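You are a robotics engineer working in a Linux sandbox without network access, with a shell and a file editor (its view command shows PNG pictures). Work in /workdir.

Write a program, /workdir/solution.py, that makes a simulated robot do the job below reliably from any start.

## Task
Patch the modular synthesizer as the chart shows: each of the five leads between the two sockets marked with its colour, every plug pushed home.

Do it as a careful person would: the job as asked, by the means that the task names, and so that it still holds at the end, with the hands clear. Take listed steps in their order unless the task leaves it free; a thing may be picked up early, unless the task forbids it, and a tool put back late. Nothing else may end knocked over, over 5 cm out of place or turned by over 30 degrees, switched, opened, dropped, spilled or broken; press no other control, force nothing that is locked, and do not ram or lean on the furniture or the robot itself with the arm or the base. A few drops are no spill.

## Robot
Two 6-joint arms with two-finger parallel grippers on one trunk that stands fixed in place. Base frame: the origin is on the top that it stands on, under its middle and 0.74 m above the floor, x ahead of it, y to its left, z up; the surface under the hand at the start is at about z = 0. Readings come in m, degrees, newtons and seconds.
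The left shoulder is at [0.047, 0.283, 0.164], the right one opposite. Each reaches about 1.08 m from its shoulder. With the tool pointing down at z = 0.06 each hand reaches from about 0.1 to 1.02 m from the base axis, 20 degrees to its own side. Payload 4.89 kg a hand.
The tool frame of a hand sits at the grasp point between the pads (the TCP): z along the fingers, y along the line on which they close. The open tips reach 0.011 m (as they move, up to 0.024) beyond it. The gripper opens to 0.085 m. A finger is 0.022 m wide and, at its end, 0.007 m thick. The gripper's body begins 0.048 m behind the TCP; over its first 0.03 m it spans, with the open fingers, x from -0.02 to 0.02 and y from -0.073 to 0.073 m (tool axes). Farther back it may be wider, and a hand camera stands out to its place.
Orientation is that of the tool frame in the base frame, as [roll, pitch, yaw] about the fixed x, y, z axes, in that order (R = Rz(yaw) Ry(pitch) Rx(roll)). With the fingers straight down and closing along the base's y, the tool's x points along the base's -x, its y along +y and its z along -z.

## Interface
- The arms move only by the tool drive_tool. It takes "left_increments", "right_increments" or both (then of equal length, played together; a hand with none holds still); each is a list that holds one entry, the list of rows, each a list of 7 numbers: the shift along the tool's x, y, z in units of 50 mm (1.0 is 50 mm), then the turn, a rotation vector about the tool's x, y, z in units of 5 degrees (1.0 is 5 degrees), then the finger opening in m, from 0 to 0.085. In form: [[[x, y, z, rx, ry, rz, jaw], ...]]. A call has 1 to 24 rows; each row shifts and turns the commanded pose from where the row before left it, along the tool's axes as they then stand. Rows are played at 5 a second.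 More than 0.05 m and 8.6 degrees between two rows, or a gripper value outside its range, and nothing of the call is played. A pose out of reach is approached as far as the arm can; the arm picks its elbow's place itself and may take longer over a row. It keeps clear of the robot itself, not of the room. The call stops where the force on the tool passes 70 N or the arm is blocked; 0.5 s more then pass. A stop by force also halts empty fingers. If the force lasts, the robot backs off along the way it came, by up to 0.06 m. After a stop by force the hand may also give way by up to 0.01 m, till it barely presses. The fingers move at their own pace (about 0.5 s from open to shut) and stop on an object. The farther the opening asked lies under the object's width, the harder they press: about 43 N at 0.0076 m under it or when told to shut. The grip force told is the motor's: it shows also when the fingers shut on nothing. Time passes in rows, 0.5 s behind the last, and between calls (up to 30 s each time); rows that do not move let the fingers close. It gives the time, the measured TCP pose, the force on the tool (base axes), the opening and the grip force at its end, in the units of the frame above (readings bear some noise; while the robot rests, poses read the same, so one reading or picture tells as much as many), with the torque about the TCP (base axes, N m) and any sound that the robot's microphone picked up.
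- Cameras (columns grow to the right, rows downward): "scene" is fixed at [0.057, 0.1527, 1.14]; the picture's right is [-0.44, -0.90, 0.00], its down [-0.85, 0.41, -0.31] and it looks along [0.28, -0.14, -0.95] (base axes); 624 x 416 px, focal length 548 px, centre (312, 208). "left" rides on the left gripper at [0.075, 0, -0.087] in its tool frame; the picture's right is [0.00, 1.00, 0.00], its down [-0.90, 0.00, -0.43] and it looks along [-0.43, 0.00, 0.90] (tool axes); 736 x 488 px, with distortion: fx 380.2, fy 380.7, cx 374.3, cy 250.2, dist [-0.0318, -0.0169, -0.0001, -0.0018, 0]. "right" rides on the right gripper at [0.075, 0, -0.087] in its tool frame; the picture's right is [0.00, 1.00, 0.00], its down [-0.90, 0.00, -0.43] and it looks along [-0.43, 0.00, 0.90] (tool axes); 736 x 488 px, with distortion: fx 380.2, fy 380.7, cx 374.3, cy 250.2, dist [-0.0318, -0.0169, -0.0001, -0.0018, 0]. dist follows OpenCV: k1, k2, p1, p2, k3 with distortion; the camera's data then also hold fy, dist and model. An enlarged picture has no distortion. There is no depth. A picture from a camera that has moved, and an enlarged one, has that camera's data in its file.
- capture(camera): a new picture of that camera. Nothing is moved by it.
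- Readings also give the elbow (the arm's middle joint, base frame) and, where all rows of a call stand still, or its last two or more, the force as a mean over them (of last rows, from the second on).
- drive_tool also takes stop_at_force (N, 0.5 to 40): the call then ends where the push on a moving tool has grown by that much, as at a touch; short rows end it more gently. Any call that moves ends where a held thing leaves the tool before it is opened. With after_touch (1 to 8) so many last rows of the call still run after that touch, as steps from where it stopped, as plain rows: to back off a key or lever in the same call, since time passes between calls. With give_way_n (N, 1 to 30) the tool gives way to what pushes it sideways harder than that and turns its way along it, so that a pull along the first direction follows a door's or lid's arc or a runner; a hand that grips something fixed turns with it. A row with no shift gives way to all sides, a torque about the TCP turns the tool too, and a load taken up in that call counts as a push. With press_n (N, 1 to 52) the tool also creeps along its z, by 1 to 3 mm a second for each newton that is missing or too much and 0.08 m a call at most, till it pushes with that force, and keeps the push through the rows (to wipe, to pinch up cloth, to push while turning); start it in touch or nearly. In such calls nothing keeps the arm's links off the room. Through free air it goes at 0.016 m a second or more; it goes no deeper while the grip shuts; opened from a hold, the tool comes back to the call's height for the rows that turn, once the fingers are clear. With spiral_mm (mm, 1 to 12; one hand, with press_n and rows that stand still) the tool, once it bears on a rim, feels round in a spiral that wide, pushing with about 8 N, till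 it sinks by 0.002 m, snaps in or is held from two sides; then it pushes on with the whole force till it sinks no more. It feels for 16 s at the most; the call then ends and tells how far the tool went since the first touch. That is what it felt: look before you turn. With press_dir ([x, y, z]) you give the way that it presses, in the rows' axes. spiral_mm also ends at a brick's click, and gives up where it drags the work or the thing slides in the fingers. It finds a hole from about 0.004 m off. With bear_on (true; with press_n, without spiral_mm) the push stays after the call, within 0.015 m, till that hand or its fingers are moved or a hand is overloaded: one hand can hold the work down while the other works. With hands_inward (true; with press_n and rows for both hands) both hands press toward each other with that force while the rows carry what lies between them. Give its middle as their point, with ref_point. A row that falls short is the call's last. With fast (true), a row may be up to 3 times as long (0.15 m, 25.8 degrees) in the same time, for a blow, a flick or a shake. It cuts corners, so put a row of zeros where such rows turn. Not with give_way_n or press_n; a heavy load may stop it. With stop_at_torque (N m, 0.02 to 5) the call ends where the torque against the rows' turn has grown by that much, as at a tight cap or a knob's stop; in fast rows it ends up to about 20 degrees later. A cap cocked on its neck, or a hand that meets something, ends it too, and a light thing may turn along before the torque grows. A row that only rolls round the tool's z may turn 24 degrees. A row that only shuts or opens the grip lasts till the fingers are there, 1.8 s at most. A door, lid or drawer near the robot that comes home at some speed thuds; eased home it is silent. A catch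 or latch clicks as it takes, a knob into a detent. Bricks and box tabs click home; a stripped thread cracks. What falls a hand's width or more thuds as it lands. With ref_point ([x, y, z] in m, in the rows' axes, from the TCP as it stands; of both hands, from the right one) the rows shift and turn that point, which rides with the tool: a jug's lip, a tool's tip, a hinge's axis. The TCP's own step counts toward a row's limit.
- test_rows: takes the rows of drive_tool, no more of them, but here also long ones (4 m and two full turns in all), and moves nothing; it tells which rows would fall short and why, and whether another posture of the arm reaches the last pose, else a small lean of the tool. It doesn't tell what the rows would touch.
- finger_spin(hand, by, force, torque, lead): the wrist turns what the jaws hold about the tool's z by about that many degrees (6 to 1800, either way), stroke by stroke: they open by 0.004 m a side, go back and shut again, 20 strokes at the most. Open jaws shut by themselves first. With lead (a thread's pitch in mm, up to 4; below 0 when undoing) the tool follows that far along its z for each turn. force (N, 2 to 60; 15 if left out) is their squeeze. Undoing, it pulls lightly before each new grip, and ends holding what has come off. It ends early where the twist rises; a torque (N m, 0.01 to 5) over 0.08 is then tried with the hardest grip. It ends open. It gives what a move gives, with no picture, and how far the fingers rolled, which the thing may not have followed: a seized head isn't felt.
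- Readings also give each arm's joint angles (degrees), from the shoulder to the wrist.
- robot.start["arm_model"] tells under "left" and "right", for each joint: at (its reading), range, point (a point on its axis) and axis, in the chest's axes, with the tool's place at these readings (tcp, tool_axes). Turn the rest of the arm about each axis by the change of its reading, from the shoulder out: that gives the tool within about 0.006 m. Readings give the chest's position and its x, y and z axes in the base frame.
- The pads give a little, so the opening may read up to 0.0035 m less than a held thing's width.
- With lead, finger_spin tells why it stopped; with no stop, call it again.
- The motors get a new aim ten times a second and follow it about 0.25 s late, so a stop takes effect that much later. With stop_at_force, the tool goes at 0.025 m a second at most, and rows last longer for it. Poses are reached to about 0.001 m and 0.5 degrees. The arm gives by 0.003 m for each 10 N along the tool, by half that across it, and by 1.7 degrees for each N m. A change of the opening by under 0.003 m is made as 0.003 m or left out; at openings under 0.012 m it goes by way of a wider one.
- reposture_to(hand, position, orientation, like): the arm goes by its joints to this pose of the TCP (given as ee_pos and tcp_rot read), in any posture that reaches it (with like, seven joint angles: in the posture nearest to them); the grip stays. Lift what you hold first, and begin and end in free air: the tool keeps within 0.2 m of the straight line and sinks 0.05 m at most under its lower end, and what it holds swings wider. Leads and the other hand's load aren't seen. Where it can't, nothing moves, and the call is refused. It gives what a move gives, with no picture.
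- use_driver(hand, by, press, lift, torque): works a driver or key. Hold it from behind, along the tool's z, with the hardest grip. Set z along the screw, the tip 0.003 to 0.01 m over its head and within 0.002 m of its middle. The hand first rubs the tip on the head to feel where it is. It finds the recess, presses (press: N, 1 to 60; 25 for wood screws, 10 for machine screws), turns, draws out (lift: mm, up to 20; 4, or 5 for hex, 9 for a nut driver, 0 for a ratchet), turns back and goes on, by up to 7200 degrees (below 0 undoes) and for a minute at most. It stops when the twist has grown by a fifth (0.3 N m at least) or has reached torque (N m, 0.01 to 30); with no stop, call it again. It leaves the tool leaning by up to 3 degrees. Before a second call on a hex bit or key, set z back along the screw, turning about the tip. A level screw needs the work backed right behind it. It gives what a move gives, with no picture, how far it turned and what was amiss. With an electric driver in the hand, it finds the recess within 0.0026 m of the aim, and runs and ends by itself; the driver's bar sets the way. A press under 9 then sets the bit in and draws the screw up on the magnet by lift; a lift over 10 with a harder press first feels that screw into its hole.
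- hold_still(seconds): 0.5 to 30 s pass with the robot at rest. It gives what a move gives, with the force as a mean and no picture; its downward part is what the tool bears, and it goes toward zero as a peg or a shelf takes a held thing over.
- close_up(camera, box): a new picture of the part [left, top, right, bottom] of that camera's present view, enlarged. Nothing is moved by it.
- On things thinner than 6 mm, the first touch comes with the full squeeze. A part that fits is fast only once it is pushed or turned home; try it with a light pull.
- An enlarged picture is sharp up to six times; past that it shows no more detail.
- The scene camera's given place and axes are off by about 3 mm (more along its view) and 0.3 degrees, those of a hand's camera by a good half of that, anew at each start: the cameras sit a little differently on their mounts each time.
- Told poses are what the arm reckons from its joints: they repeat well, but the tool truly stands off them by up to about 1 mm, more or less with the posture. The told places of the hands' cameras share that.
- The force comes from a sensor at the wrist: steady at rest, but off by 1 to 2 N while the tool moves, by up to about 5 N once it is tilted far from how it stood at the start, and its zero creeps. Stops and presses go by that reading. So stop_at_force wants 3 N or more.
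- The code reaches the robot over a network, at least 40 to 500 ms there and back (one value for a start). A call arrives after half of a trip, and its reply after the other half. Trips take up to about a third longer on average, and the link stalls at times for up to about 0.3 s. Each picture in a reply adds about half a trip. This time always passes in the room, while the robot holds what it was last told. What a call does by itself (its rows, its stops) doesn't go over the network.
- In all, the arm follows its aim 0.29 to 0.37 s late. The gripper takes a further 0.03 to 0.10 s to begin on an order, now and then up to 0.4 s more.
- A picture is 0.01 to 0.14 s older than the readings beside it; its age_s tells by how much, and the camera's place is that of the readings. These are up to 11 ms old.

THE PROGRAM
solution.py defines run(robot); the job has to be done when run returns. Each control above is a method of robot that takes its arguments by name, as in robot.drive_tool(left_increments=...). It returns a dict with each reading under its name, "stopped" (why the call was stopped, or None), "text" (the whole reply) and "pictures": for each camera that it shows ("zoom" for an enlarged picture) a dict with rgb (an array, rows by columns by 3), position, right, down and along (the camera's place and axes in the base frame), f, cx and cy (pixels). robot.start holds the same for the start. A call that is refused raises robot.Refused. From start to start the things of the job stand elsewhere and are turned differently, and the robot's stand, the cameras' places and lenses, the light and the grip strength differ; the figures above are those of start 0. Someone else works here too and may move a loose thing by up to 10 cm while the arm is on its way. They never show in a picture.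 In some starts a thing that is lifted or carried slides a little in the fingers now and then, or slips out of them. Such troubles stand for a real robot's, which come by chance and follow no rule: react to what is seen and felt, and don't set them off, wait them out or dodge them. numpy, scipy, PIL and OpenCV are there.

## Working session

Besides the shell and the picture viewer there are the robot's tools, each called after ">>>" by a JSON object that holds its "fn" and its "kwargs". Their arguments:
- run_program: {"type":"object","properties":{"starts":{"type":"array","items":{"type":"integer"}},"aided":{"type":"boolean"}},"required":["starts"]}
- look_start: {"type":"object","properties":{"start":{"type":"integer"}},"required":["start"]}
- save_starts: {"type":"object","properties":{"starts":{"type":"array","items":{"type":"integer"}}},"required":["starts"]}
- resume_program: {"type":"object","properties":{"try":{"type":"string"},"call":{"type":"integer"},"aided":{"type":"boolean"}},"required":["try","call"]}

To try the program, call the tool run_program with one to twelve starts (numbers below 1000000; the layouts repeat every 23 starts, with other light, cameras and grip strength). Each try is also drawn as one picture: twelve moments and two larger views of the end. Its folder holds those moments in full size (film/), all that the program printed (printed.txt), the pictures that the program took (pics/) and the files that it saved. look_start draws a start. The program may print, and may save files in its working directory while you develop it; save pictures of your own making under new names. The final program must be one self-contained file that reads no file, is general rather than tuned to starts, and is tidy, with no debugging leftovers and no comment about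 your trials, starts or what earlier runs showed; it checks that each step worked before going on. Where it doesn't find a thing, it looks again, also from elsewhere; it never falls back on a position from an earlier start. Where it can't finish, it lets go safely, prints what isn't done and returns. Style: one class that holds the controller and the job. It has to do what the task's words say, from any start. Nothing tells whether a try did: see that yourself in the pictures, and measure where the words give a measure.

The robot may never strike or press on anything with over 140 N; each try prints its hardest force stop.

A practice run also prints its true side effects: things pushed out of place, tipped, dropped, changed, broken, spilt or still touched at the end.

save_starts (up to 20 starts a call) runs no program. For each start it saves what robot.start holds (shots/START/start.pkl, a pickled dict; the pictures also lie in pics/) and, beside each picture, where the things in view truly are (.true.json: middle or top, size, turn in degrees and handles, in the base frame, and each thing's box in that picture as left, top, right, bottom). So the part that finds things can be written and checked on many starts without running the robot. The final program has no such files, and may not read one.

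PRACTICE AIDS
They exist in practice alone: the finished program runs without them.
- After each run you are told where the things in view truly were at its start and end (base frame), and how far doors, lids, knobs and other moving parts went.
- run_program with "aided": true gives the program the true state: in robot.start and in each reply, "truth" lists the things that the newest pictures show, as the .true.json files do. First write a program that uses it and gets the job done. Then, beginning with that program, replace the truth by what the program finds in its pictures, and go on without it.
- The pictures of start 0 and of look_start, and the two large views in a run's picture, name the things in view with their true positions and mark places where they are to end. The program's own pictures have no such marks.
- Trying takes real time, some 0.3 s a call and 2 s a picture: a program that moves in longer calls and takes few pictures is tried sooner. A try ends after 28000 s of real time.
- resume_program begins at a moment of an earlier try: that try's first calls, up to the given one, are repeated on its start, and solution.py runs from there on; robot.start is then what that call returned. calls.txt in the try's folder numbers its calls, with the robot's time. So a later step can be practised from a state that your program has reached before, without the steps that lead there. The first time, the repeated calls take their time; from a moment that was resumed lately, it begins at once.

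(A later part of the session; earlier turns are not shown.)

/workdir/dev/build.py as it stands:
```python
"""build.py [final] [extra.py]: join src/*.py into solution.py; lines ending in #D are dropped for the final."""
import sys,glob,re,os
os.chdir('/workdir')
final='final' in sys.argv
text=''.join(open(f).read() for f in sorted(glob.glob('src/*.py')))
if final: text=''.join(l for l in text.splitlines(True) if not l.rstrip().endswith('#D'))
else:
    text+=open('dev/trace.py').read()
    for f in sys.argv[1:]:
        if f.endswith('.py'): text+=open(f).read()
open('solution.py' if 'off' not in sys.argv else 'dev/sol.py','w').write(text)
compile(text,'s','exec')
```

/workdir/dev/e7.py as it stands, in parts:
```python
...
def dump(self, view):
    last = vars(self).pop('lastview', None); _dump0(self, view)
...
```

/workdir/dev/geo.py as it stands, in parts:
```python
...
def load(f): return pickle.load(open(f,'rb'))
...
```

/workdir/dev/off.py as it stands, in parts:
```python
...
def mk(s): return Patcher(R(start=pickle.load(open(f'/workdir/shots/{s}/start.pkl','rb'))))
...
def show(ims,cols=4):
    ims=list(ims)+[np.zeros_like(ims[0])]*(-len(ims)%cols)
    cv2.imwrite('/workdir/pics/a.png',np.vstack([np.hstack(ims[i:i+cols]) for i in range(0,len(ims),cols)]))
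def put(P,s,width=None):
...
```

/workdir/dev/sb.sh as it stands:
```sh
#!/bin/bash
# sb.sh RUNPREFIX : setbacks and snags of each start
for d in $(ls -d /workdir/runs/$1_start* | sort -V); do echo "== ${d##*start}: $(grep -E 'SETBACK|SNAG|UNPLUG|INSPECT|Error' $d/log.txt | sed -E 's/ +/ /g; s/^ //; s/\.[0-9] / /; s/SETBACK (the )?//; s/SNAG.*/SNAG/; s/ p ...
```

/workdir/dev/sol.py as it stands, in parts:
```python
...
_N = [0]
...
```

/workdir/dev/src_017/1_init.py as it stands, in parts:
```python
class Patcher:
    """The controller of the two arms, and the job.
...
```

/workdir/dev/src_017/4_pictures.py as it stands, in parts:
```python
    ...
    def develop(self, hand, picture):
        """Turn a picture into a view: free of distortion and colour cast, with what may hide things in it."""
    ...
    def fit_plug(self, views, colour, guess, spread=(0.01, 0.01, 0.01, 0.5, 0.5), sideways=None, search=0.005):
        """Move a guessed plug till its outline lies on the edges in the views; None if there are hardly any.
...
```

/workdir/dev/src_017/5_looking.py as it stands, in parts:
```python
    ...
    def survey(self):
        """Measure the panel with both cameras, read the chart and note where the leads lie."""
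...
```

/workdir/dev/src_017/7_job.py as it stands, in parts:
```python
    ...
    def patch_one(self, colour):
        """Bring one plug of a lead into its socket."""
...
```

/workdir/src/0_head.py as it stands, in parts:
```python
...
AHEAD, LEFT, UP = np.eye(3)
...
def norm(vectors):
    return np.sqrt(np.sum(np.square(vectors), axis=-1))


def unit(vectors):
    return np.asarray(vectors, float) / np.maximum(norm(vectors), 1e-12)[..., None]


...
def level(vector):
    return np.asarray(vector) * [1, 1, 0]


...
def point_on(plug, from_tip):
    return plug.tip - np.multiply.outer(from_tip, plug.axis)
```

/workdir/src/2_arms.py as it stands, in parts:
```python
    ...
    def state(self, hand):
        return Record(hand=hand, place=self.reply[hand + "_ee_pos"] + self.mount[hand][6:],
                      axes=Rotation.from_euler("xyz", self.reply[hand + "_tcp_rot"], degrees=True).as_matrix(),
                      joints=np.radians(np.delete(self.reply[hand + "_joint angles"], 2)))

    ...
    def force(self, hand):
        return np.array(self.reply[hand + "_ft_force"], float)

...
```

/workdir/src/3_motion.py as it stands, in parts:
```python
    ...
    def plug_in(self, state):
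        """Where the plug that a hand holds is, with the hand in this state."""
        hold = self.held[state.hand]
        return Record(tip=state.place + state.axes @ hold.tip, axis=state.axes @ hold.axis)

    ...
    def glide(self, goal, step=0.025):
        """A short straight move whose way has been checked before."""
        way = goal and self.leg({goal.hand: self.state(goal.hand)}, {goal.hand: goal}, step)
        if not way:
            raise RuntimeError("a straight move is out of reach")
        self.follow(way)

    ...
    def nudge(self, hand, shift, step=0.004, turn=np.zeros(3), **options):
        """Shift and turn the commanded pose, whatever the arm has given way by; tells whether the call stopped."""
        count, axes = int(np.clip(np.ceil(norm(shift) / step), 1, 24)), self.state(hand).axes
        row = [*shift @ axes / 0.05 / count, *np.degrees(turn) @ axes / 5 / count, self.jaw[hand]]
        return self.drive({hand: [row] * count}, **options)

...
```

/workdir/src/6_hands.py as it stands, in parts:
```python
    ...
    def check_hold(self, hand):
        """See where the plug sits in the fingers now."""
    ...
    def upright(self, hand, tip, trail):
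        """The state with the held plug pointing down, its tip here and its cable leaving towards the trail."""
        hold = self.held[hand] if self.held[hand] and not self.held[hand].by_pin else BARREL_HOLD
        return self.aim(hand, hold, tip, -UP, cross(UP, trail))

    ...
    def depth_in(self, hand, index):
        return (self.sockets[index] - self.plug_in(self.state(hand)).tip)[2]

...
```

>>> {"fn": "run_program", "kwargs": {"starts": [1,8,10], "aided": true}}

```text
start 1: the program ran to its end; ended at 384 s after 262 calls; force stops 0; side effects: patch purple b is still touched; picture: runs/019_start1/film.png
truly, at the start (base frame, m): yellow patch lead middle [0.446, 0.399, 0.006]; yellow patch plug middle [0.364, 0.302, 0.007], turned -25.0 degrees; yellow patch plug middle [0.403, 0.274, 0.007], turned -46.0 degrees; blue patch lead middle [0.241, -0.35, 0.003]; blue patch plug middle [0.187, -0.232, 0.007], turned 4.0 degrees; blue patch plug middle [0.233, -0.22, 0.007], turned -148.0 degrees; green patch lead middle [0.479, 0.393, 0.005]; green patch plug middle [0.512, 0.267, 0.007], turned -157.0 degrees; green patch plug middle [0.563, 0.292, 0.007], turned -152.0 degrees; purple patch lead middle [0.449, -0.444, 0.003]; purple patch plug middle [0.359, -0.35, 0.007], turned 11.0 degrees; purple patch plug middle [0.399, -0.324, 0.007], turned 16.0 degrees; patch chart middle [0.624, -0.019, 0.133], turned -92.0 degrees
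truly, at the end (base frame, m): red patch lead middle [0.089, 0.234, 0.003]; red patch plug middle [0.131, 0.112, 0.007], turned 63.0 degrees; red patch plug middle [0.173, 0.135, 0.007], turned -162.0 degrees; yellow patch lead middle [0.446, 0.399, 0.006]; yellow patch plug middle [0.364, 0.302, 0.007], turned -25.0 degrees; yellow patch plug middle [0.403, 0.274, 0.007], turned -46.0 degrees; blue patch lead middle [0.241, -0.35, 0.003]; blue patch plug middle [0.187, -0.232, 0.007], turned 4.0 degrees; blue patch plug middle [0.233, -0.22, 0.007], turned -148.0 degrees; green patch lead middle [0.479, 0.393, 0.005]; green patch plug middle [0.512, 0.267, 0.007], turned -157.0 degrees; green patch plug middle [0.563, 0.292, 0.007], turned -152.0 degrees; purple patch lead middle [0.433, -0.267, 0.042]; purple patch plug middle [0.423, -0.443, 0.007], turned -11.0 degrees; purple patch plug middle [0.337, -0.158, 0.126], turned 90.0 degrees; patch chart middle [0.624, -0.019, 0.133], turned -92.0 degrees
RuntimeError('done')

start 8: the program ran to its end; ended at 401 s after 264 calls; force stops 0; side effects: patch purple a is still touched; picture: runs/019_start8/film.png
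truly, at the start (base frame, m): red patch lead middle [0.235, 0.349, 0.003]; red patch plug middle [0.233, 0.219, 0.007], turned 43.0 degrees; red patch plug middle [0.281, 0.227, 0.007], turned 178.0 degrees; yellow patch lead middle [0.341, 0.415, 0.003]; yellow patch plug middle [0.333, 0.286, 0.007], turned 26.0 degrees; yellow patch plug middle [0.381, 0.292, 0.007], turned -180.0 degrees; blue patch lead middle [0.305, -0.466, 0.005]; blue patch plug middle [0.272, -0.341, 0.007], turned -176.0 degrees; blue patch plug middle [0.332, -0.335, 0.007], turned -180.0 degrees; green patch lead middle [0.56, 0.379, 0.003]; green patch plug middle [0.486, 0.272, 0.007], turned 105.0 degrees; green patch plug middle [0.53, 0.253, 0.007], turned 122.0 degrees; purple patch lead middle [0.36, -0.406, 0.003]; purple patch plug middle [0.393, -0.286, 0.007], turned 157.0 degrees; purple patch plug middle [0.444, -0.299, 0.007], turned -54.0 degrees; patch chart middle [0.613, -0.028, 0.133], turned -91.0 degrees
truly, at the end (base frame, m): red patch lead middle [0.235, 0.349, 0.003]; red patch plug middle [0.233, 0.219, 0.007], turned 43.0 degrees; red patch plug middle [0.281, 0.227, 0.007], turned 178.0 degrees; yellow patch lead middle [0.341, 0.415, 0.003]; yellow patch plug middle [0.333, 0.286, 0.007], turned 26.0 degrees; yellow patch plug middle [0.381, 0.292, 0.007], turned -180.0 degrees; blue patch lead middle [0.3, -0.466, 0.003]; blue patch plug middle [0.273, -0.34, 0.007], turned -11.0 degrees; blue patch plug middle [0.329, -0.336, 0.007], turned -55.0 degrees; green patch lead middle [0.56, 0.379, 0.003]; green patch plug middle [0.486, 0.272, 0.007], turned 105.0 degrees; green patch plug middle [0.53, 0.253, 0.007], turned 122.0 degrees; purple patch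 lead middle [0.316, -0.253, 0.045]; purple patch plug middle [0.338, -0.156, 0.127], turned 75.0 degrees; purple patch plug middle [0.4, -0.391, 0.007], turned -148.0 degrees; patch chart middle [0.613, -0.028, 0.133], turned -91.0 degrees
RuntimeError('done')

start 10: the program ran to its end; ended at 411 s after 246 calls; force stops 0; side effects: patch purple b is still touched; picture: runs/019_start10/film.png
truly, at the start (base frame, m): yellow patch lead middle [0.345, 0.409, 0.003]; yellow patch plug middle [0.269, 0.304, 0.007], turned -7.0 degrees; yellow patch plug middle [0.312, 0.284, 0.007], turned 147.0 degrees; blue patch lead middle [0.224, -0.457, 0.003]; blue patch plug middle [0.23, -0.327, 0.007], turned -23.0 degrees; blue patch plug middle [0.277, -0.338, 0.007], turned -176.0 degrees; green patch lead middle [0.551, 0.349, 0.003]; green patch plug middle [0.503, 0.228, 0.007], turned 117.0 degrees; green patch plug middle [0.55, 0.219, 0.007], turned 135.0 degrees; purple patch lead middle [0.437, -0.415, 0.003]; purple patch plug middle [0.34, -0.327, 0.007], turned 15.0 degrees; purple patch plug middle [0.379, -0.298, 0.007], turned 20.0 degrees; patch chart middle [0.574, -0.056, 0.133], turned -91.0 degrees
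truly, at the end (base frame, m): red patch lead middle [0.167, 0.297, 0.003]; red patch plug middle [0.087, 0.194, 0.007], turned 6.0 degrees; red patch plug middle [0.13, 0.172, 0.007], turned 141.0 degrees; yellow patch plug middle [0.269, 0.304, 0.007], turned -7.0 degrees; yellow patch plug middle [0.312, 0.284, 0.007], turned 147.0 degrees; blue patch lead middle [0.224, -0.457, 0.003]; blue patch plug middle [0.23, -0.327, 0.007], turned -23.0 degrees; blue patch plug middle [0.277, -0.338, 0.007], turned -176.0 degrees; purple patch lead middle [0.381, -0.226, 0.073]; purple patch plug middle [0.415, -0.363, 0.008], turned 128.0 degrees; purple patch plug middle [0.287, -0.159, 0.126], turned 88.0 degrees; patch chart middle [0.574, -0.056, 0.133], turned -91.0 degrees
RuntimeError('done')
```

```bash
cd /workdir; for s in 8 10; do echo == $s; grep -E "TRIAL|  in |RESULT|pushed|spiral" runs/019_start$s/log.txt | sed -E 's/ +/ /g; s/array//g; s/\(\[[^]]*\], /(/' | cut -c1-190; done; grep spiral runs/019_start1/log.txt | head -3 | cut -c1-420
```

```text
== 8
 149.6 TRIAL 0 0 0 (0, 100.0)
 161.4 spiral 19.742 -2.101 0.017 [0.2 0.2 1.2] time_s: 161.4
 162.8 in True (2, 100.0)
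 177.3 pushed 4:0/0/0 7:0/1/6 10:0/0/9 11:4/1/8 13:8/2/15 17:5/0/5 18:11/3/18 20:12/1/4 21:18/2/10 26:13/1/6 28:13/1/9 31:14/1/11* 31:23/3/17* 43.100
 178.5 RESULT True (0, 100.0)
 185.1 TRIAL 0.120 0 0 (8, 99.0)
 206.9 spiral 6.243 -1.159 -3.766 [-2.2 1.6 4.5] time_s: 206.9
 208.3 in True (27, 100.0)
 222.3 pushed 5:0/0/0 6:6/2/8 6:14/4/27 8:19/8/35 9:22/9/43 12:23/12/44 17:19/11/45 27:2/1/6 29:3/2/12 32:3/2/8 34:4/2/14 36:6/4/23 42.600
 223.3 RESULT False (81, 99.0)
 230.6 TRIAL -0.120 0 0 (60, 96.0)
 234.9 in True (60, 96.0)
 248.1 pushed 6:0/0/0 9:-0/1/9 13:-0/0/7 15:0/0/8 18:-0/0/5 22:-0/0/6 23:4/2/21 24:9/2/30 26:9/4/32 30:9/4/33 33:8/4/31 36:7/1/13 42.400
 249.1 RESULT False (78, 91.0)
 256.2 TRIAL 0 0.003 0 (79, 85.0)
 260.6 in True (79, 86.0)
 272.7 pushed 6:0/0/0 9:0/1/10 12:0/0/7 15:0/0/10 18:0/0/10 21:0/1/11 24:-0/0/7 27:0/0/10 30:-0/0/5 33:-0/1/12 37:0/0/8 43.000
 273.6 RESULT False (79, 86.0)
 280.8 TRIAL 0 0 0.004 (79, 84.0)
 285.2 in True (79, 84.0)
 297.2 pushed 6:0/0/0 9:0/0/7 12:0/0/4 15:0/0/5 18:0/0/3 21:0/0/10 24:0/0/6 27:0/0/8 30:0/0/3 33:0/1/10 36:-0/0/9 42.500
 298.2 RESULT False (79, 83.0)
 305.4 TRIAL 0.180 0.002 0 (89, 20.0)
 309.8 in True (89, 20.0)
 321.8 pushed 6:0/0/0 9:-0/1/16 12:-0/1/11 15:-0/0/8 18:-0/0/7 21:-0/0/7 24:0/0/7 28:0/1/10 30:-0/0/8 34:0/0/4 36:-0/0/8 43.400
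 322.8 RESULT False (89, 32.0)
 329.9 TRIAL 0.070 0 -0.003 (83, 75.0)
 334.3 in True (83, 73.0)
 346.4 pushed 6:0/0/0 9:-0/0/4 12:-0/1/13 15:-0/1/15 18:-0/1/18 20:-0/1/10 24:-0/0/8 27:-0/1/11 30:-0/1/9 33:-0/1/11 35:-0/0/5 43.300
 347.4 RESULT False (84, 67.0)
 354.3 TRIAL -0.070 0 0.003 (75, 86.0)
 358.7 in True (75, 86.0)
 371.9 pushed 6:0/0/0 9:0/0/10 12:0/0/10 15:0/0/1 18:0/0/6 21:1/0/8 24:1/0/3 27:0/0/8 30:1/0/7 33:1/0/3 34:6/3/21 36:7/1/26 43.000
 372.9 RESULT False (78, 83.0)
 379.9 TRIAL 0 -0.002 -0.003 (81, 77.0)
 384.4 in True (81, 75.0)
 396.5 pushed 7:0/0/0 9:0/0/2 12:0/0/8 16:0/0/5 17:0/0/8 21:0/0/6 23:-0/1/12 27:0/1/10 30:0/1/12 33:0/1/13 36:0/0/9 43.300
 397.4 RESULT False (81, 75.0)
== 10
 147.6 TRIAL 0 0 0 (1, 128.0)
 157.3 spiral 18.815 -1.219 0.118 [ 1.9 -0.6 -1.3] time_s: 157.3
 158.7 in True (1, 125.0)
 173.0 pushed 3:0/0/0 6:1/1/18 9:0/1/26 11:3/2/32 13:6/2/11 16:6/1/9 18:10/2/12 19:15/1/19 23:13/2/23 27:10/1/13 30:9/0/9* 31:16/1/10* 31:24/3/6* 30.000
 174.2 RESULT True (0, 125.0)
 180.8 TRIAL 0.120 0 0 (5, 125.0)
 202.6 spiral 2.990 1.548 6.318 [ 3.4 -5.8 11.4] time_s: 202.6
 202.6 in False (16, 124.0)
 202.6 RESULT False (16, 124.0)
 208.1 TRIAL -0.120 0 0 (2, 125.0)
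 219.4 spiral 19.966 -4.206 0.129 [ 1.2 -1.1 -0.8] time_s: 219.4
 220.8 in True (2, 124.0)
 235.0 pushed 4:0/0/0 7:1/0/15 10:1/1/25 12:2/1/11 14:6/1/4 17:4/1/7 19:6/2/6 21:12/3/6 24:11/2/11 26:13/3/23 31:10/1/5* 32:15/3/8* 32:25/3/15* 29.100
 236.2 RESULT True (0, 124.0)
 243.2 TRIAL 0 0.003 0 (9, 125.0)
 264.9 spiral 2.957 1.814 4.803 [ 3.8 -4.8 8. ] time_s: 264.9
 264.9 in False (17, 124.0)
 264.9 RESULT False (17, 124.0)
 270.4 TRIAL 0 0 0.004 (17, 124.0)
 292.2 spiral 7.598 -5.664 -0.021 [4.9 3. 6.4] time_s: 292.2
 293.6 in True (24, 124.0)
 307.5 pushed 5:0/0/0 5:10/2/31 6:16/4/32 7:21/6/35 10:23/9/34 13:22/11/41 18:18/9/51 23:11/6/26 27:9/5/23 30:8/4/20 35:6/2/19 38:6/5/24 29.300
 308.4 RESULT False (80, 79.0)
 315.7 TRIAL 0.180 0.002 0 (85, 70.0)
 320.1 in True (85, 69.0)
 331.9 pushed 6:0/0/0 9:-0/1/13 12:0/1/14 15:-1/1/19 18:-0/0/6 20:-0/0/1 24:0/1/12 27:-0/1/10 30:-1/0/6 33:-1/1/11 36:-0/1/11 29.700
 332.9 RESULT False (86, 66.0)
 340.1 TRIAL 0.070 0 -0.003 (79, 94.0)
 344.5 in True (79, 92.0)
 356.4 pushed 6:0/0/0 9:-0/0/12 12:-0/1/16 15:-0/1/21 18:-0/2/37 21:-0/0/8 25:0/0/4 28:-0/1/13 31:-0/1/14 33:-1/1/11 37:-0/0/10 29.600
 357.3 RESULT False (79, 101.0)
 364.4 TRIAL -0.070 0 0.003 (71, 106.0)
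 368.7 in True (71, 105.0)
 381.8 pushed 6:0/0/0 9:0/0/3 12:-0/1/14 16:0/1/14 18:0/1/16 22:1/0/4 25:-0/1/14 28:-0/0/5 30:-0/1/15 32:3/1/6 33:9/4/41 36:10/2/31 29.400
 382.8 RESULT False (76, 102.0)
 389.6 TRIAL 0 -0.002 -0.003 (78, 95.0)
 393.9 in True (78, 92.0)
 405.8 pushed 6:0/0/0 9:-0/0/9 13:1/1/21 15:0/0/11 18:0/1/24 21:0/0/5 24:-0/1/12 27:0/1/11 31:1/0/12 34:1/0/7 36:1/0/11 30.500
 406.8 RESULT False (80, 88.0)
 156.1 spiral 18.242 -1.695 -0.443 [-0.6 -0.1  1.2] time_s: 156.1
 200.3 spiral 3.867 -0.375 -5.028 [-0.8  0.2  7.7] time_s: 200.3
```

```bash
cd /workdir
cat > dev/e8.py <<'E'

SCENES = False
def shot(p, hand, tag, boxes):
    r = p.robot.capture(camera=hand); view = p.develop(hand, r['pictures'][hand]); st = p.state(hand); plug = p.plug_in(st)
    t = min([t for t in r.get('truth', []) if t['name'] == p.held[hand].colour + ' patch plug'], key=lambda t: norm(np.array(t['centre']) - point_on(plug, .036)), default=None)
    zs = [p.robot.close_up(camera=hand, box=b)['pictures']['zoom'] for b in boxes]
    _pickle.dump((tag, _N[0], zs, t), open('z%04d.pkl' % p.reply['time_s'], 'wb'))
    p.log('SHOT', tag, t and (t['centre'], t.get('tilt'), t.get('yaw')))
def insert(p, hand, index, trail):
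    socket = p.sockets[index]; hold = p.held[hand]
    p.log('INSERT', hand, trail, socket)
    p.glide(p.upright(hand, socket + 0.02 * UP, trail))
    p.check_hold(hand)
    box = [[254, 215, 494, 420]]
    shot(p, hand, ('first',), box)
    for off in (0.0015, 0.003, 0, 0.0045, -0.0015):
        p.glide(p.upright(hand, socket + 0.009 * UP + off * trail, trail))
        for depth in (-0.004, 0.006):
            p.nudge(hand, socket + off * trail - depth * UP - p.plug_in(p.state(hand)).tip, stop_at_force=5)
        p.log('entered', off, (p.plug_in(p.state(hand)).tip - socket) * 1000)
        if p.depth_in(hand, index) > 0.0045: break
    else: raise RuntimeError('no hole')
    last = 0
    for d in (0, 0.003, 0.006, 0.010, 0.004, -0.001, -0.005, -0.009, -0.002):
        p.nudge(hand, (d - last) * trail + 0 * UP, step=0.002); last = d
        p.nudge(hand, level(p.force(hand)) * 0.00015)
        here = (p.plug_in(p.state(hand)).tip - socket) @ trail
        p.nudge(hand, 0.015 * UP)
        shot(p, hand, ('low', d, here), [[314, 200, 434, 280]])
        p.nudge(hand, 0.011 * UP)
        shot(p, hand, ('high', d, here), box)
        p.nudge(hand, -0.026 * UP, stop_at_force=6)
        p.log('again', p.depth_in(hand, index))
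        if p.depth_in(hand, index) < 0.004: break
    raise RuntimeError('done')
Patcher.insert = insert
def run(robot):
    import traceback
    p=Patcher(robot)
    try:
        p.survey(); p.patch_one(['blue', 'green', 'red', 'blue', 'yellow', 'purple', 'green'][int(robot.start['left_ee_pos'][0] * 1e4) % 7])
    except Exception as e: print(repr(e)[:200]); p.log(traceback.format_exc())
E
python3 dev/build.py dev/e8.py; python3 -c "
import pickle
for s in range(12): print(s,['blue', 'green', 'red', 'blue', 'yellow', 'purple', 'green'][int(pickle.load(open(f'shots/{s}/start.pkl','rb'))['left_ee_pos'][0]*1e4)%7],end='; ')"
```

```text
0 blue; 1 purple; 2 green; 3 yellow; 4 purple; 5 green; 6 blue; 7 purple; 8 purple; 9 purple; 10 purple; 11 blue; 
```

>>> {"fn": "run_program", "kwargs": {"starts": [0,2,3,6,8], "aided": true}}

```text
start 0: the program ran to its end; ended at 193 s after 113 calls; force stops 0; side effects: patch blue b is still touched; picture: runs/020_start0/film.png
truly, at the start (base frame, m): red patch lead middle [0.225, 0.267, 0.003]; red patch plug middle [0.186, 0.143, 0.007], turned 26.0 degrees; red patch plug middle [0.233, 0.137, 0.007], turned 161.0 degrees; yellow patch lead middle [0.315, 0.361, 0.003]; yellow patch plug middle [0.268, 0.241, 0.007], turned 8.0 degrees; yellow patch plug middle [0.314, 0.232, 0.007], turned 162.0 degrees; blue patch lead middle [0.194, -0.329, 0.003]; blue patch plug middle [0.123, -0.22, 0.007], turned 12.0 degrees; blue patch plug middle [0.168, -0.201, 0.007], turned -140.0 degrees; green patch lead middle [0.563, 0.398, 0.003]; green patch plug middle [0.487, 0.293, 0.007], turned 104.0 degrees; green patch plug middle [0.531, 0.273, 0.007], turned 121.0 degrees; purple patch lead middle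 [0.431, -0.383, 0.003]; purple patch plug middle [0.401, -0.257, 0.007], turned -20.0 degrees; purple patch plug middle [0.449, -0.254, 0.007], turned -14.0 degrees; patch chart middle [0.625, -0.022, 0.133], turned -90.0 degrees
truly, at the end (base frame, m): red patch lead middle [0.225, 0.267, 0.003]; red patch plug middle [0.186, 0.143, 0.007], turned 26.0 degrees; red patch plug middle [0.233, 0.137, 0.007], turned 161.0 degrees; yellow patch lead middle [0.315, 0.361, 0.003]; yellow patch plug middle [0.268, 0.241, 0.007], turned 8.0 degrees; yellow patch plug middle [0.313, 0.232, 0.007], turned 164.0 degrees; blue patch lead middle [0.393, 0.166, 0.099]; blue patch plug middle [0.332, 0.262, 0.011], turned -141.0 degrees; blue patch plug middle [0.336, 0.063, 0.089], turned -79.0 degrees; green patch lead middle [0.563, 0.398, 0.003]; green patch plug middle [0.487, 0.293, 0.007], turned 104.0 degrees; green patch plug middle [0.531, 0.273, 0.007], turned 121.0 degrees; purple patch lead middle [0.431, -0.383, 0.003]; purple patch plug middle [0.401, -0.257, 0.007], turned -20.0 degrees; purple patch plug middle [0.449, -0.254, 0.007], turned -14.0 degrees; patch chart middle [0.625, -0.022, 0.133], turned -90.0 degrees
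RuntimeError('done')

start 2: the program ran to its end; ended at 179 s after 109 calls; force stops 0; side effects: patch green a is still touched; picture: runs/020_start2/film.png
truly, at the start (base frame, m): yellow patch lead middle [0.405, 0.419, 0.003]; yellow patch plug middle [0.371, 0.294, 0.007], turned 15.0 degrees; yellow patch plug middle [0.419, 0.29, 0.007], turned 168.0 degrees; blue patch lead middle [0.233, -0.415, 0.003]; blue patch plug middle [0.211, -0.287, 0.007], turned -141.0 degrees; green patch lead middle [0.553, 0.382, 0.003]; green patch plug middle [0.526, 0.255, 0.007], turned 127.0 degrees; green patch plug middle [0.574, 0.254, 0.007], turned 145.0 degrees; purple patch lead middle [0.523, -0.445, 0.003]; purple patch plug middle [0.432, -0.352, 0.007], turned 11.0 degrees; purple patch plug middle [0.472, -0.325, 0.007], turned 16.0 degrees; patch chart middle [0.628, -0.029, 0.133], turned -87.0 degrees
truly, at the end (base frame, m): red patch lead middle [0.27, 0.351, 0.003]; red patch plug middle [0.249, 0.223, 0.007], turned 148.0 degrees; yellow patch lead middle [0.405, 0.419, 0.003]; yellow patch plug middle [0.371, 0.294, 0.007], turned 15.0 degrees; yellow patch plug middle [0.419, 0.29, 0.007], turned 168.0 degrees; blue patch lead middle [0.233, -0.415, 0.003]; blue patch plug middle [0.211, -0.287, 0.007], turned -141.0 degrees; green patch lead middle [0.361, -0.105, 0.086]; green patch plug middle [0.287, -0.02, 0.089], turned 91.0 degrees; green patch plug middle [0.339, -0.267, 0.024], turned -81.0 degrees; purple patch lead middle [0.523, -0.445, 0.003]; purple patch plug middle [0.432, -0.352, 0.007], turned 11.0 degrees; purple patch plug middle [0.472, -0.325, 0.007], turned 16.0 degrees; patch chart middle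 [0.628, -0.029, 0.133], turned -87.0 degrees
RuntimeError('done')

start 3: the program ran to its end; ended at 226 s after 154 calls; force stops 0; side effects: patch yellow b is still touched; picture: runs/020_start3/film.png
truly, at the start (base frame, m): red patch lead middle [0.171, 0.248, 0.003]; yellow patch lead middle [0.39, 0.399, 0.003]; yellow patch plug middle [0.355, 0.274, 0.007], turned 14.0 degrees; yellow patch plug middle [0.403, 0.27, 0.007], turned 168.0 degrees; blue patch lead middle [0.221, -0.422, 0.003]; blue patch plug middle [0.248, -0.295, 0.007], turned -32.0 degrees; blue patch plug middle [0.292, -0.313, 0.007], turned 175.0 degrees; green patch lead middle [0.485, 0.354, 0.003]; green patch plug middle [0.453, 0.229, 0.007], turned 125.0 degrees; green patch plug middle [0.5, 0.226, 0.007], turned 142.0 degrees; purple patch lead middle [0.47, -0.394, 0.003]; purple patch plug middle [0.409, -0.279, 0.007], turned -5.0 degrees; purple patch plug middle [0.455, -0.265, 0.007], turned 0.0 degrees; patch chart middle [0.634, 0.104, 0.133], turned -90.0 degrees
truly, at the end (base frame, m): red patch lead middle [0.171, 0.248, 0.003]; yellow patch lead middle [0.409, -0.196, 0.064]; yellow patch plug middle [0.553, -0.284, 0.007], turned -123.0 degrees; yellow patch plug middle [0.387, -0.09, 0.088], turned 120.0 degrees; blue patch lead middle [0.221, -0.422, 0.003]; blue patch plug middle [0.248, -0.295, 0.007], turned -32.0 degrees; blue patch plug middle [0.292, -0.313, 0.007], turned 175.0 degrees; green patch lead middle [0.485, 0.354, 0.003]; green patch plug middle [0.453, 0.229, 0.007], turned 72.0 degrees; green patch plug middle [0.5, 0.226, 0.007], turned 121.0 degrees; purple patch lead middle [0.47, -0.394, 0.003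]; purple patch plug middle [0.409, -0.279, 0.007], turned -5.0 degrees; patch chart middle [0.634, 0.104, 0.133], turned -90.0 degrees
RuntimeError('done')

start 6: the program ran to its end; ended at 202 s after 109 calls; force stops 0; side effects: patch blue b is still touched; picture: runs/020_start6/film.png
truly, at the start (base frame, m): red patch lead middle [0.21, 0.294, 0.003]; red patch plug middle [0.15, 0.179, 0.007], turned 16.0 degrees; red patch plug middle [0.195, 0.165, 0.007], turned 151.0 degrees; yellow patch lead middle [0.367, 0.405, 0.004]; yellow patch plug middle [0.339, 0.273, 0.007], turned 100.0 degrees; yellow patch plug middle [0.382, 0.284, 0.007], turned -88.0 degrees; blue patch lead middle [0.253, -0.301, 0.003]; blue patch plug middle [0.168, -0.202, 0.007], turned 20.0 degrees; blue patch plug middle [0.21, -0.178, 0.007], turned -132.0 degrees; green patch lead middle [0.437, 0.366, 0.005]; green patch plug middle [0.425, 0.244, 0.007], turned -177.0 degrees; green patch plug middle [0.473, 0.235, 0.007], turned 7.0 degrees; purple patch lead middle [0.344, -0.434, 0.003]; purple patch plug middle [0.323, -0.306, 0.007], turned -27.0 degrees; purple patch plug middle [0.371, -0.307, 0.007], turned -20.0 degrees; patch chart middle [0.624, 0.066, 0.133], turned -90.0 degrees
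truly, at the end (base frame, m): red patch lead middle [0.21, 0.294, 0.003]; red patch plug middle [0.15, 0.179, 0.007], turned 16.0 degrees; red patch plug middle [0.195, 0.165, 0.007], turned 151.0 degrees; yellow patch lead middle [0.367, 0.405, 0.004]; yellow patch plug middle [0.339, 0.273, 0.007], turned 100.0 degrees; yellow patch plug middle [0.382, 0.284, 0.007], turned -88.0 degrees; blue patch lead middle [0.395, 0.16, 0.092]; blue patch plug middle [0.304, 0.234, 0.007], turned -120.0 degrees; blue patch plug middle [0.336, 0.062, 0.088], turned -79.0 degrees; green patch lead middle [0.437, 0.366, 0.005]; green patch plug middle [0.425, 0.244, 0.007], turned -177.0 degrees; green patch plug middle [0.473, 0.235, 0.007], turned 7.0 degrees; purple patch lead middle [0.344, -0.434, 0.003]; purple patch plug middle [0.371, -0.307, 0.007], turned -20.0 degrees; patch chart middle [0.624, 0.066, 0.133], turned -90.0 degrees
RuntimeError('done')

start 8: the program ran to its end; ended at 197 s after 121 calls; force stops 0; side effects: patch purple a is still touched; picture: runs/020_start8/film.png
truly, at the start (base frame, m): red patch lead middle [0.235, 0.349, 0.003]; red patch plug middle [0.233, 0.219, 0.007], turned 43.0 degrees; red patch plug middle [0.281, 0.227, 0.007], turned 178.0 degrees; yellow patch lead middle [0.341, 0.415, 0.003]; yellow patch plug middle [0.333, 0.286, 0.007], turned 26.0 degrees; yellow patch plug middle [0.381, 0.292, 0.007], turned -180.0 degrees; blue patch lead middle [0.305, -0.466, 0.005]; blue patch plug middle [0.272, -0.341, 0.007], turned -176.0 degrees; blue patch plug middle [0.332, -0.335, 0.007], turned -180.0 degrees; green patch lead middle [0.56, 0.379, 0.003]; green patch plug middle [0.486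, 0.272, 0.007], turned 105.0 degrees; green patch plug middle [0.53, 0.253, 0.007], turned 122.0 degrees; purple patch lead middle [0.36, -0.406, 0.003]; purple patch plug middle [0.393, -0.286, 0.007], turned 157.0 degrees; purple patch plug middle [0.444, -0.299, 0.007], turned -54.0 degrees; patch chart middle [0.613, -0.028, 0.133], turned -91.0 degrees
truly, at the end (base frame, m): red patch lead middle [0.235, 0.349, 0.003]; red patch plug middle [0.233, 0.219, 0.007], turned 43.0 degrees; red patch plug middle [0.281, 0.227, 0.007], turned 178.0 degrees; yellow patch lead middle [0.341, 0.415, 0.003]; yellow patch plug middle [0.333, 0.286, 0.007], turned 26.0 degrees; yellow patch plug middle [0.381, 0.292, 0.007], turned -180.0 degrees; blue patch lead middle [0.301, -0.466, 0.003]; blue patch plug middle [0.274, -0.34, 0.007], turned -11.0 degrees; blue patch plug middle [0.329, -0.336, 0.007], turned -46.0 degrees; green patch lead middle [0.56, 0.379, 0.003]; green patch plug middle [0.486, 0.272, 0.007], turned 105.0 degrees; green patch plug middle [0.53, 0.253, 0.007], turned 122.0 degrees; purple patch lead middle [0.315, -0.246, 0.055]; purple patch plug middle [0.337, -0.166, 0.094], turned 92.0 degrees; purple patch plug middle [0.383, -0.399, 0.007], turned -158.0 degrees; patch chart middle [0.613, -0.028, 0.133], turned -91.0 degrees
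RuntimeError('done')
```

```bash
cd /workdir; for s in 0 2 3 6 8; do echo == $s; grep -E "SHOT \('(h|f)|entered|again" runs/020_start$s/log.txt | sed -E 's/ +/ /g; s/array//g; s/\(\[[^]]*\], /(/; s/^ *[0-9.]+ //' | cut -c1-60 | tr '\n' ';'; echo; done
cat > /tmp/t8.py <<'E'
from off import *
ims=[];lo=[]
for run in ['020_start0','020_start2','020_start3','020_start6','020_start8']:
    k=0
    for f in sorted(glob.glob(f'/workdir/runs/{run}/z*.pkl')):
        tag,n,zs,t=pickle.load(open(f,'rb'))
        im=zs[0]['rgb'][...,::-1].copy()
        if tag[0]=='first' or (tag[0]=='high' and tag[1]==0.006):
            h,w=im.shape[:2]; im=im[:,w//2-110:w//2+130]; im=cv2.resize(im,(160,int(h*160/240)),interpolation=cv2.INTER_AREA); cv2.putText(im,str(t['tilt']),(3,20),0,.6,(0,0,255),2); ims.append(im)
        if tag[0]=='low' and tag[1] in(0,.006):
            im=im[:,200:560]; im=cv2.resize(im,(160,216),interpolation=cv2.INTER_AREA); cv2.putText(im,str(t['tilt']),(3,20),0,.6,(0,0,255),2); lo.append(im)
print(zs[0]['rgb'].shape,zs[0]['f'],len(ims),len(lo))
n=max(len(ims),len(lo))
cv2.imwrite('/workdir/pics/a.png',np.vstack([np.hstack(x+[np.zeros_like(x[0])]*(n-len(x))) for x in(ims,lo)]))
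E
dev/py /tmp/t8.py
```

```text
== 0
SHOT ('first',) (1, -79.0);entered 0.002 [ 0.09 0.96 -6.58];SHOT ('high', 0, 0.00) (1, -79.0);again 0.007;SHOT ('high', 0.003, 0.00) (5, -79.0);again 0.007;SHOT ('high', 0.006, 0.00) (7, -79.0);again 0.005;SHOT ('high', 0.01, 0.00) (8, -79.0);again 0.000;
== 2
SHOT ('first',) (0, 90.0);entered 0.002 [-0.03 -1.56 -5.07];SHOT ('high', 0, 0.00) (1, 90.0);again 0.006;SHOT ('high', 0.003, 0.00) (4, 90.0);again 0.007;SHOT ('high', 0.006, 0.00) (8, 90.0);again 0.006;SHOT ('high', 0.01, 0.00) (9, 91.0);again -0.000;
== 3
SHOT ('first',) (1, 120.0);entered 0.002 [ 0.6 -1.29 -6.51];SHOT ('high', 0, 0.00) (1, 120.0);again 0.007;SHOT ('high', 0.003, 0.00) (4, 120.0);again 0.007;SHOT ('high', 0.006, 0.00) (8, 120.0);again 0.007;SHOT ('high', 0.01, 0.00) (11, 120.0);again 0.007;SHOT ('high', 0.004, 0.00) (6, 120.0);again 0.008;SHOT ('high', -0.001, 0.00) (0, 120.0);again 0.008;SHOT ('high', -0.005, -0.00) (4, 120.0);again 0.009;SHOT ('high', -0.009, -0.00) (6, 120.0);again 0.008;SHOT ('high', -0.002, 0.00) (1, 120.0);again 0.008;
== 6
SHOT ('first',) (1, -79.0);entered 0.002 [-0.6 1.2 -6.06];SHOT ('high', 0, 0.00) (1, -79.0);again 0.006;SHOT ('high', 0.003, 0.00) (3, -79.0);again 0.007;SHOT ('high', 0.006, 0.00) (7, -79.0);again 0.007;SHOT ('high', 0.01, 0.00) (7, -79.0);again 0.003;
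== 8
SHOT ('first',) (2, 92.0);entered 0.002 [ 0.14 -1.59 -2.11];entered 0.003 [ 0.54 -3.82 -6.23];SHOT ('high', 0, 0.00) (2, 93.0);again 0.006;SHOT ('high', 0.003, 0.00) (4, 93.0);again 0.008;SHOT ('high', 0.006, 0.00) (6, 93.0);again 0.008;SHOT ('high', 0.01, 0.01) (10, 92.0);again 0.007;SHOT ('high', 0.004, 0.00) (7, 92.0);again 0.004;
(486, 736, 3) 893.2 10 10
```

View /workdir/pics/a.png

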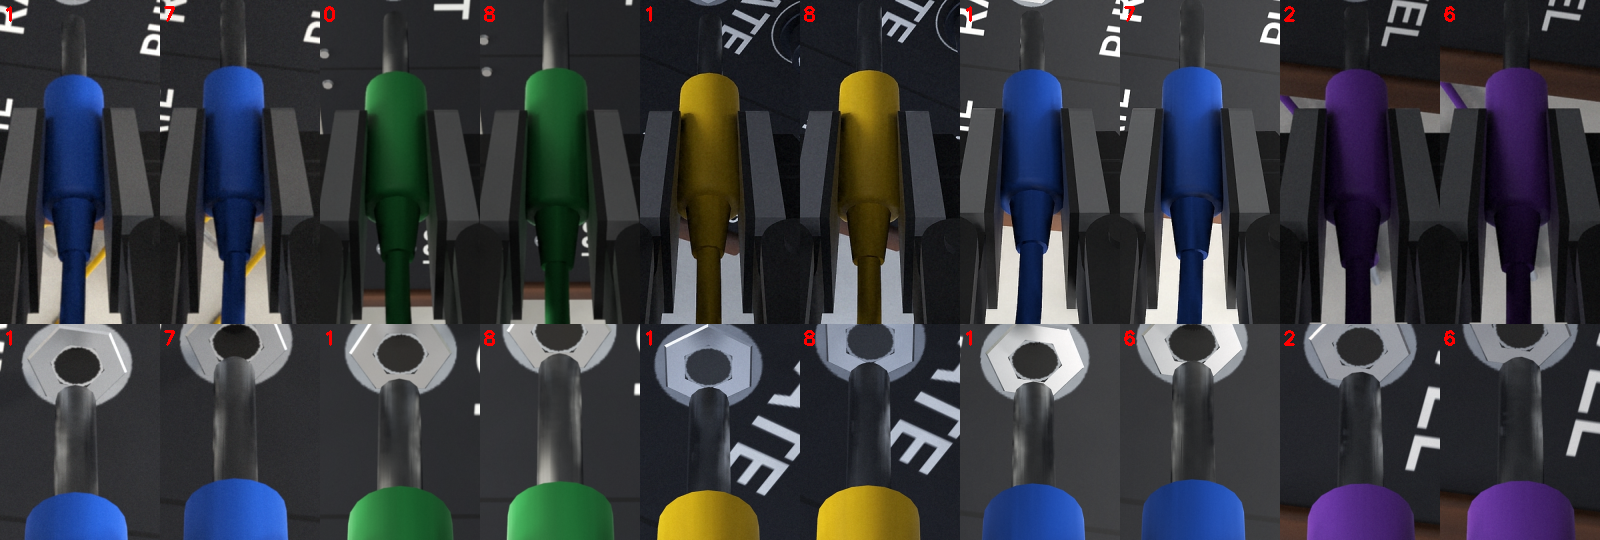

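```bash
cd /workdir; python3 dev/build.py off; cat > /tmp/t12.py <<'E'
from off import *
sol.Patcher.log=lambda *a:None
out=[]
for run in ['020_start0','020_start2','020_start3','020_start6','020_start8']:
    for f in sorted(glob.glob(f'/workdir/runs/{run}/z*.pkl')):
        tag,n,zs,t=pickle.load(open(f,'rb'))
        if tag[0]!='high': continue
        v,keep=pickle.load(open(glob.glob(f'/workdir/runs/{run}/v{n:03d}_*.pkl')[0],'rb')); P=mk(0); P.offline=True; vars(P).update(keep)
        v.rgb=cv2.imread(glob.glob(f'/workdir/runs/{run}/v{n:03d}_*.jpg')[0])[...,::-1].astype(np.float32); v.tints={}
        st=P.state(v.hand); hold=P.held[v.hand]; pl=P.plug_in(st)
        z=P.develop(v.hand,zs[0]); z.eye=v.eye; z.axes=z.told[1]@v.told[1].T@v.axes
        trail=-unit(level(st.axes[:,0])); sock=P.sockets[np.argmin(norm(level(P.sockets-pl.tip)))]
        row=[t['tilt']*np.sign(-tag[1]+.0001)*-1,(pl.tip-sock)@trail*1000]
        for view in (v,z):
            fits=[]
            for th in (-.15,0,.15):
                ax=unit(pl.axis-th*trail); g=R(tip=point_on(pl,.044)+.044*ax,axis=ax)
                fits.append(P.fit_plug([view],hold.colour,g,(0.004,0.0005,0.0007,0.01,0.12),st.axes[:,1],search=.003))
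            s=max(filter(None,fits),key=lambda s:s.support,default=None)
            row+=[np.degrees(-s.axis@trail),(s.tip-sock)@trail*1000,s.match,s.support] if s else [np.nan]*4
        print(run[4:],np.round(row,1)); out.append(row)
o=np.array(out); print(np.nanmean(o[:,[3,7]],0),np.nanstd(o[:,[3,7]],0))
E
dev/py /tmp/t12.py
```

```text
start0 [-1.   1.5 -4.2  4.7  0.9 14.   6.  -3.   0.8 11. ]
start0 [ 5.   4.   2.4  2.1  0.7 12.   1.5  2.7  0.8 12. ]
start0 [ 7.   6.1  5.1  2.   0.9 14.  11.3 -2.7  0.9 14. ]
start0 [ 8.   8.2  6.4  2.8  0.8 14.  10.7 -1.2  0.6 11. ]
start2 [-1.   2.   8.9 -4.7  0.9 14.   4.5 -1.7  0.8 12. ]
start2 [ 4.   4.4 11.4 -4.3  0.8 12.   6.2 -0.6  0.8 12. ]
start2 [ 8.   6.3 13.  -3.6  0.9 14.   5.4  1.5  0.7 11. ]
start2 [ 9.   9.3 11.1  0.7  0.3  6.   nan  nan  nan  nan]
start3 [-1.   1.5 -0.4  2.   1.  16.   4.3 -1.5  0.8 14. ]
start3 [ 4.   4.4  0.8  3.9  1.  16.   3.4  2.   0.9 15. ]
start3 [ 8.   6.9  8.   0.9  0.9 16.  10.7 -0.9  0.8 14. ]
start3 [11.   9.4  9.2  2.4  0.8 13.   7.6  3.8  0.8 14. ]
start3 [ 6.   4.8 -1.9  6.3  0.9 15.   7.9 -1.   0.9 15. ]
start3 [-0.   0.9  3.9 -1.8  1.  17.  -0.7  2.   0.9 14. ]
start3 [-4.  -2.5 -5.1  1.5  0.9 15.  -2.4 -0.3  0.9 15. ]
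start3 [-6.  -4.2  0.9 -4.6  1.  16.  -4.9 -0.   0.8 13. ]
start3 [-1.   2.1  4.3 -0.9  0.9 15.  -0.7  3.1  0.9 14. ]
start6 [-1.   2.2  4.9 -1.5  0.9 14.   7.5 -3.4  0.8 13. ]
start6 [ 3.   3.8  9.2 -3.1  0.9 15.   9.2 -3.1  0.9 14. ]
start6 [ 7.   5.9  7.4  0.3  0.9 14.   8.3 -0.3  0.9 14. ]
start6 [ 7.   7.   8.1  0.5  0.9 16.  13.5 -4.2  0.8 15. ]
start8 [-2.   3.7  3.6  1.3  0.8 13.   2.9  1.8  0.6 10. ]
start8 [ 4.   6.3  6.3  1.8  0.8 13.  -1.9  7.7  0.7 10. ]
start8 [ 6.   7.9  3.5  5.4  0.7 12.   2.4  6.   0.7 11. ]
start8 [10.  10.7  5.7  6.4  0.8 13.   3.7  7.4  0.6 10. ]
start8 [ 7.   5.7  4.2  2.7  0.8 13.   2.5  3.7  0.6 10. ]
[0.89 0.71] [3.16 3.23]
```

```bash
cd /workdir; grep -h " hold " runs/017_start*/log.txt runs/015_start*/log.txt | sed -E 's/.*hold \(?([0-9.None]+), ([0-9]+).*/\1 \2/' | sort -n | head -12 | tr '\n' ';'; echo; dev/sb.sh 017 30
```

```text
0.5 7;0.52 10;0.52 8;0.55 10;0.55 9;0.56 8;0.58 9;0.58 9;0.6 8;0.61 10;0.64 10;0.64 10;
== 0: 580 SNAG;582 resist;583 SNAG;646 green gone;659 UNPLUG green 2;697 SNAG;701 resist;706 SNAG;709 resist;720 SNAG;721 resist;725 SNAG;727 resist;730 SNAG;733 resist;814 no green plug can be gripped;1154 an arm fell short of its aim;1171 an arm fell short of its aim;1186 an arm fell short of its aim;1497 blue plug did not go home;1966 no green plug can be gripped;1986 no green plug can be gripped;2005 no green plug can be gripped;2020 no green plug can be gripped;2038 no green plug can be gripped;2053 no green plug can be gripped;2065 no green plug can be gripped;2081 no green plug can be gripped;2100 no green plug can be gripped;
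== 1: 997 yellow plug did not go home;1324 SNAG;1325 resist;1326 SNAG;1393 blue gone;1403 UNPLUG blue 9;1533 UNPLUG blue 9;1953 yellow plug did not go home;2131 SNAG;2361 INSPECT [] {9: 0.00} 10;2361 UNPLUG blue 9;2458 blue plug did not go home;2614 blue plug did not go home;2655 UNPLUG blue 7;2667 SNAG;2670 resist;2691 blue gone;2741 blue gone;2749 UNPLUG blue 7;2768 SNAG;2770 resist;2819 blue gone;2866 UNPLUG blue 7;2891 SNAG;2893 resist;2907 UNPLUG blue 7;2920 SNAG;2922 resist;2948 blue gone;
== 2: 463 green plug did not go home;679 no free way;1649 INSPECT [] {} 10;
== 3: 729 UNPLUG red 10;1518 INSPECT [] {} 10;
== 4: 1418 INSPECT [] {} 10;
== 5: 1046 an arm fell short of its aim;1061 an arm fell short of its aim;1078 an arm fell short of its aim;1402 INSPECT [] {} 10;
== 6: 1558 INSPECT [] {} 10;
== 7: 753 red plug did not go home;1045 red plug did not go home;1078 UNPLUG red 10;1206 red gone;1235 red gone;1700 blue plug did not go home;1760 fingers did not close on the blue pin;1814 blue plug was not seen in the left hand;2022 blue gone;2050 blue gone;2064 UNPLUG blue 9;2192 blue gone;2344 red gone;2373 red gone;2386 UNPLUG red 12;2525 red gone;2557 red gone;
== 8: 447 green plug did not go home;753 SNAG;1600 INSPECT [] {} 10;
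== 9: 1470 INSPECT [] {} 10;
== 10: 842 an arm fell short of its aim;856 an arm fell short of its aim;872 an arm fell short of its aim;1555 INSPECT [1] {} 10;
== 11: 1414 INSPECT [] {} 10;
```

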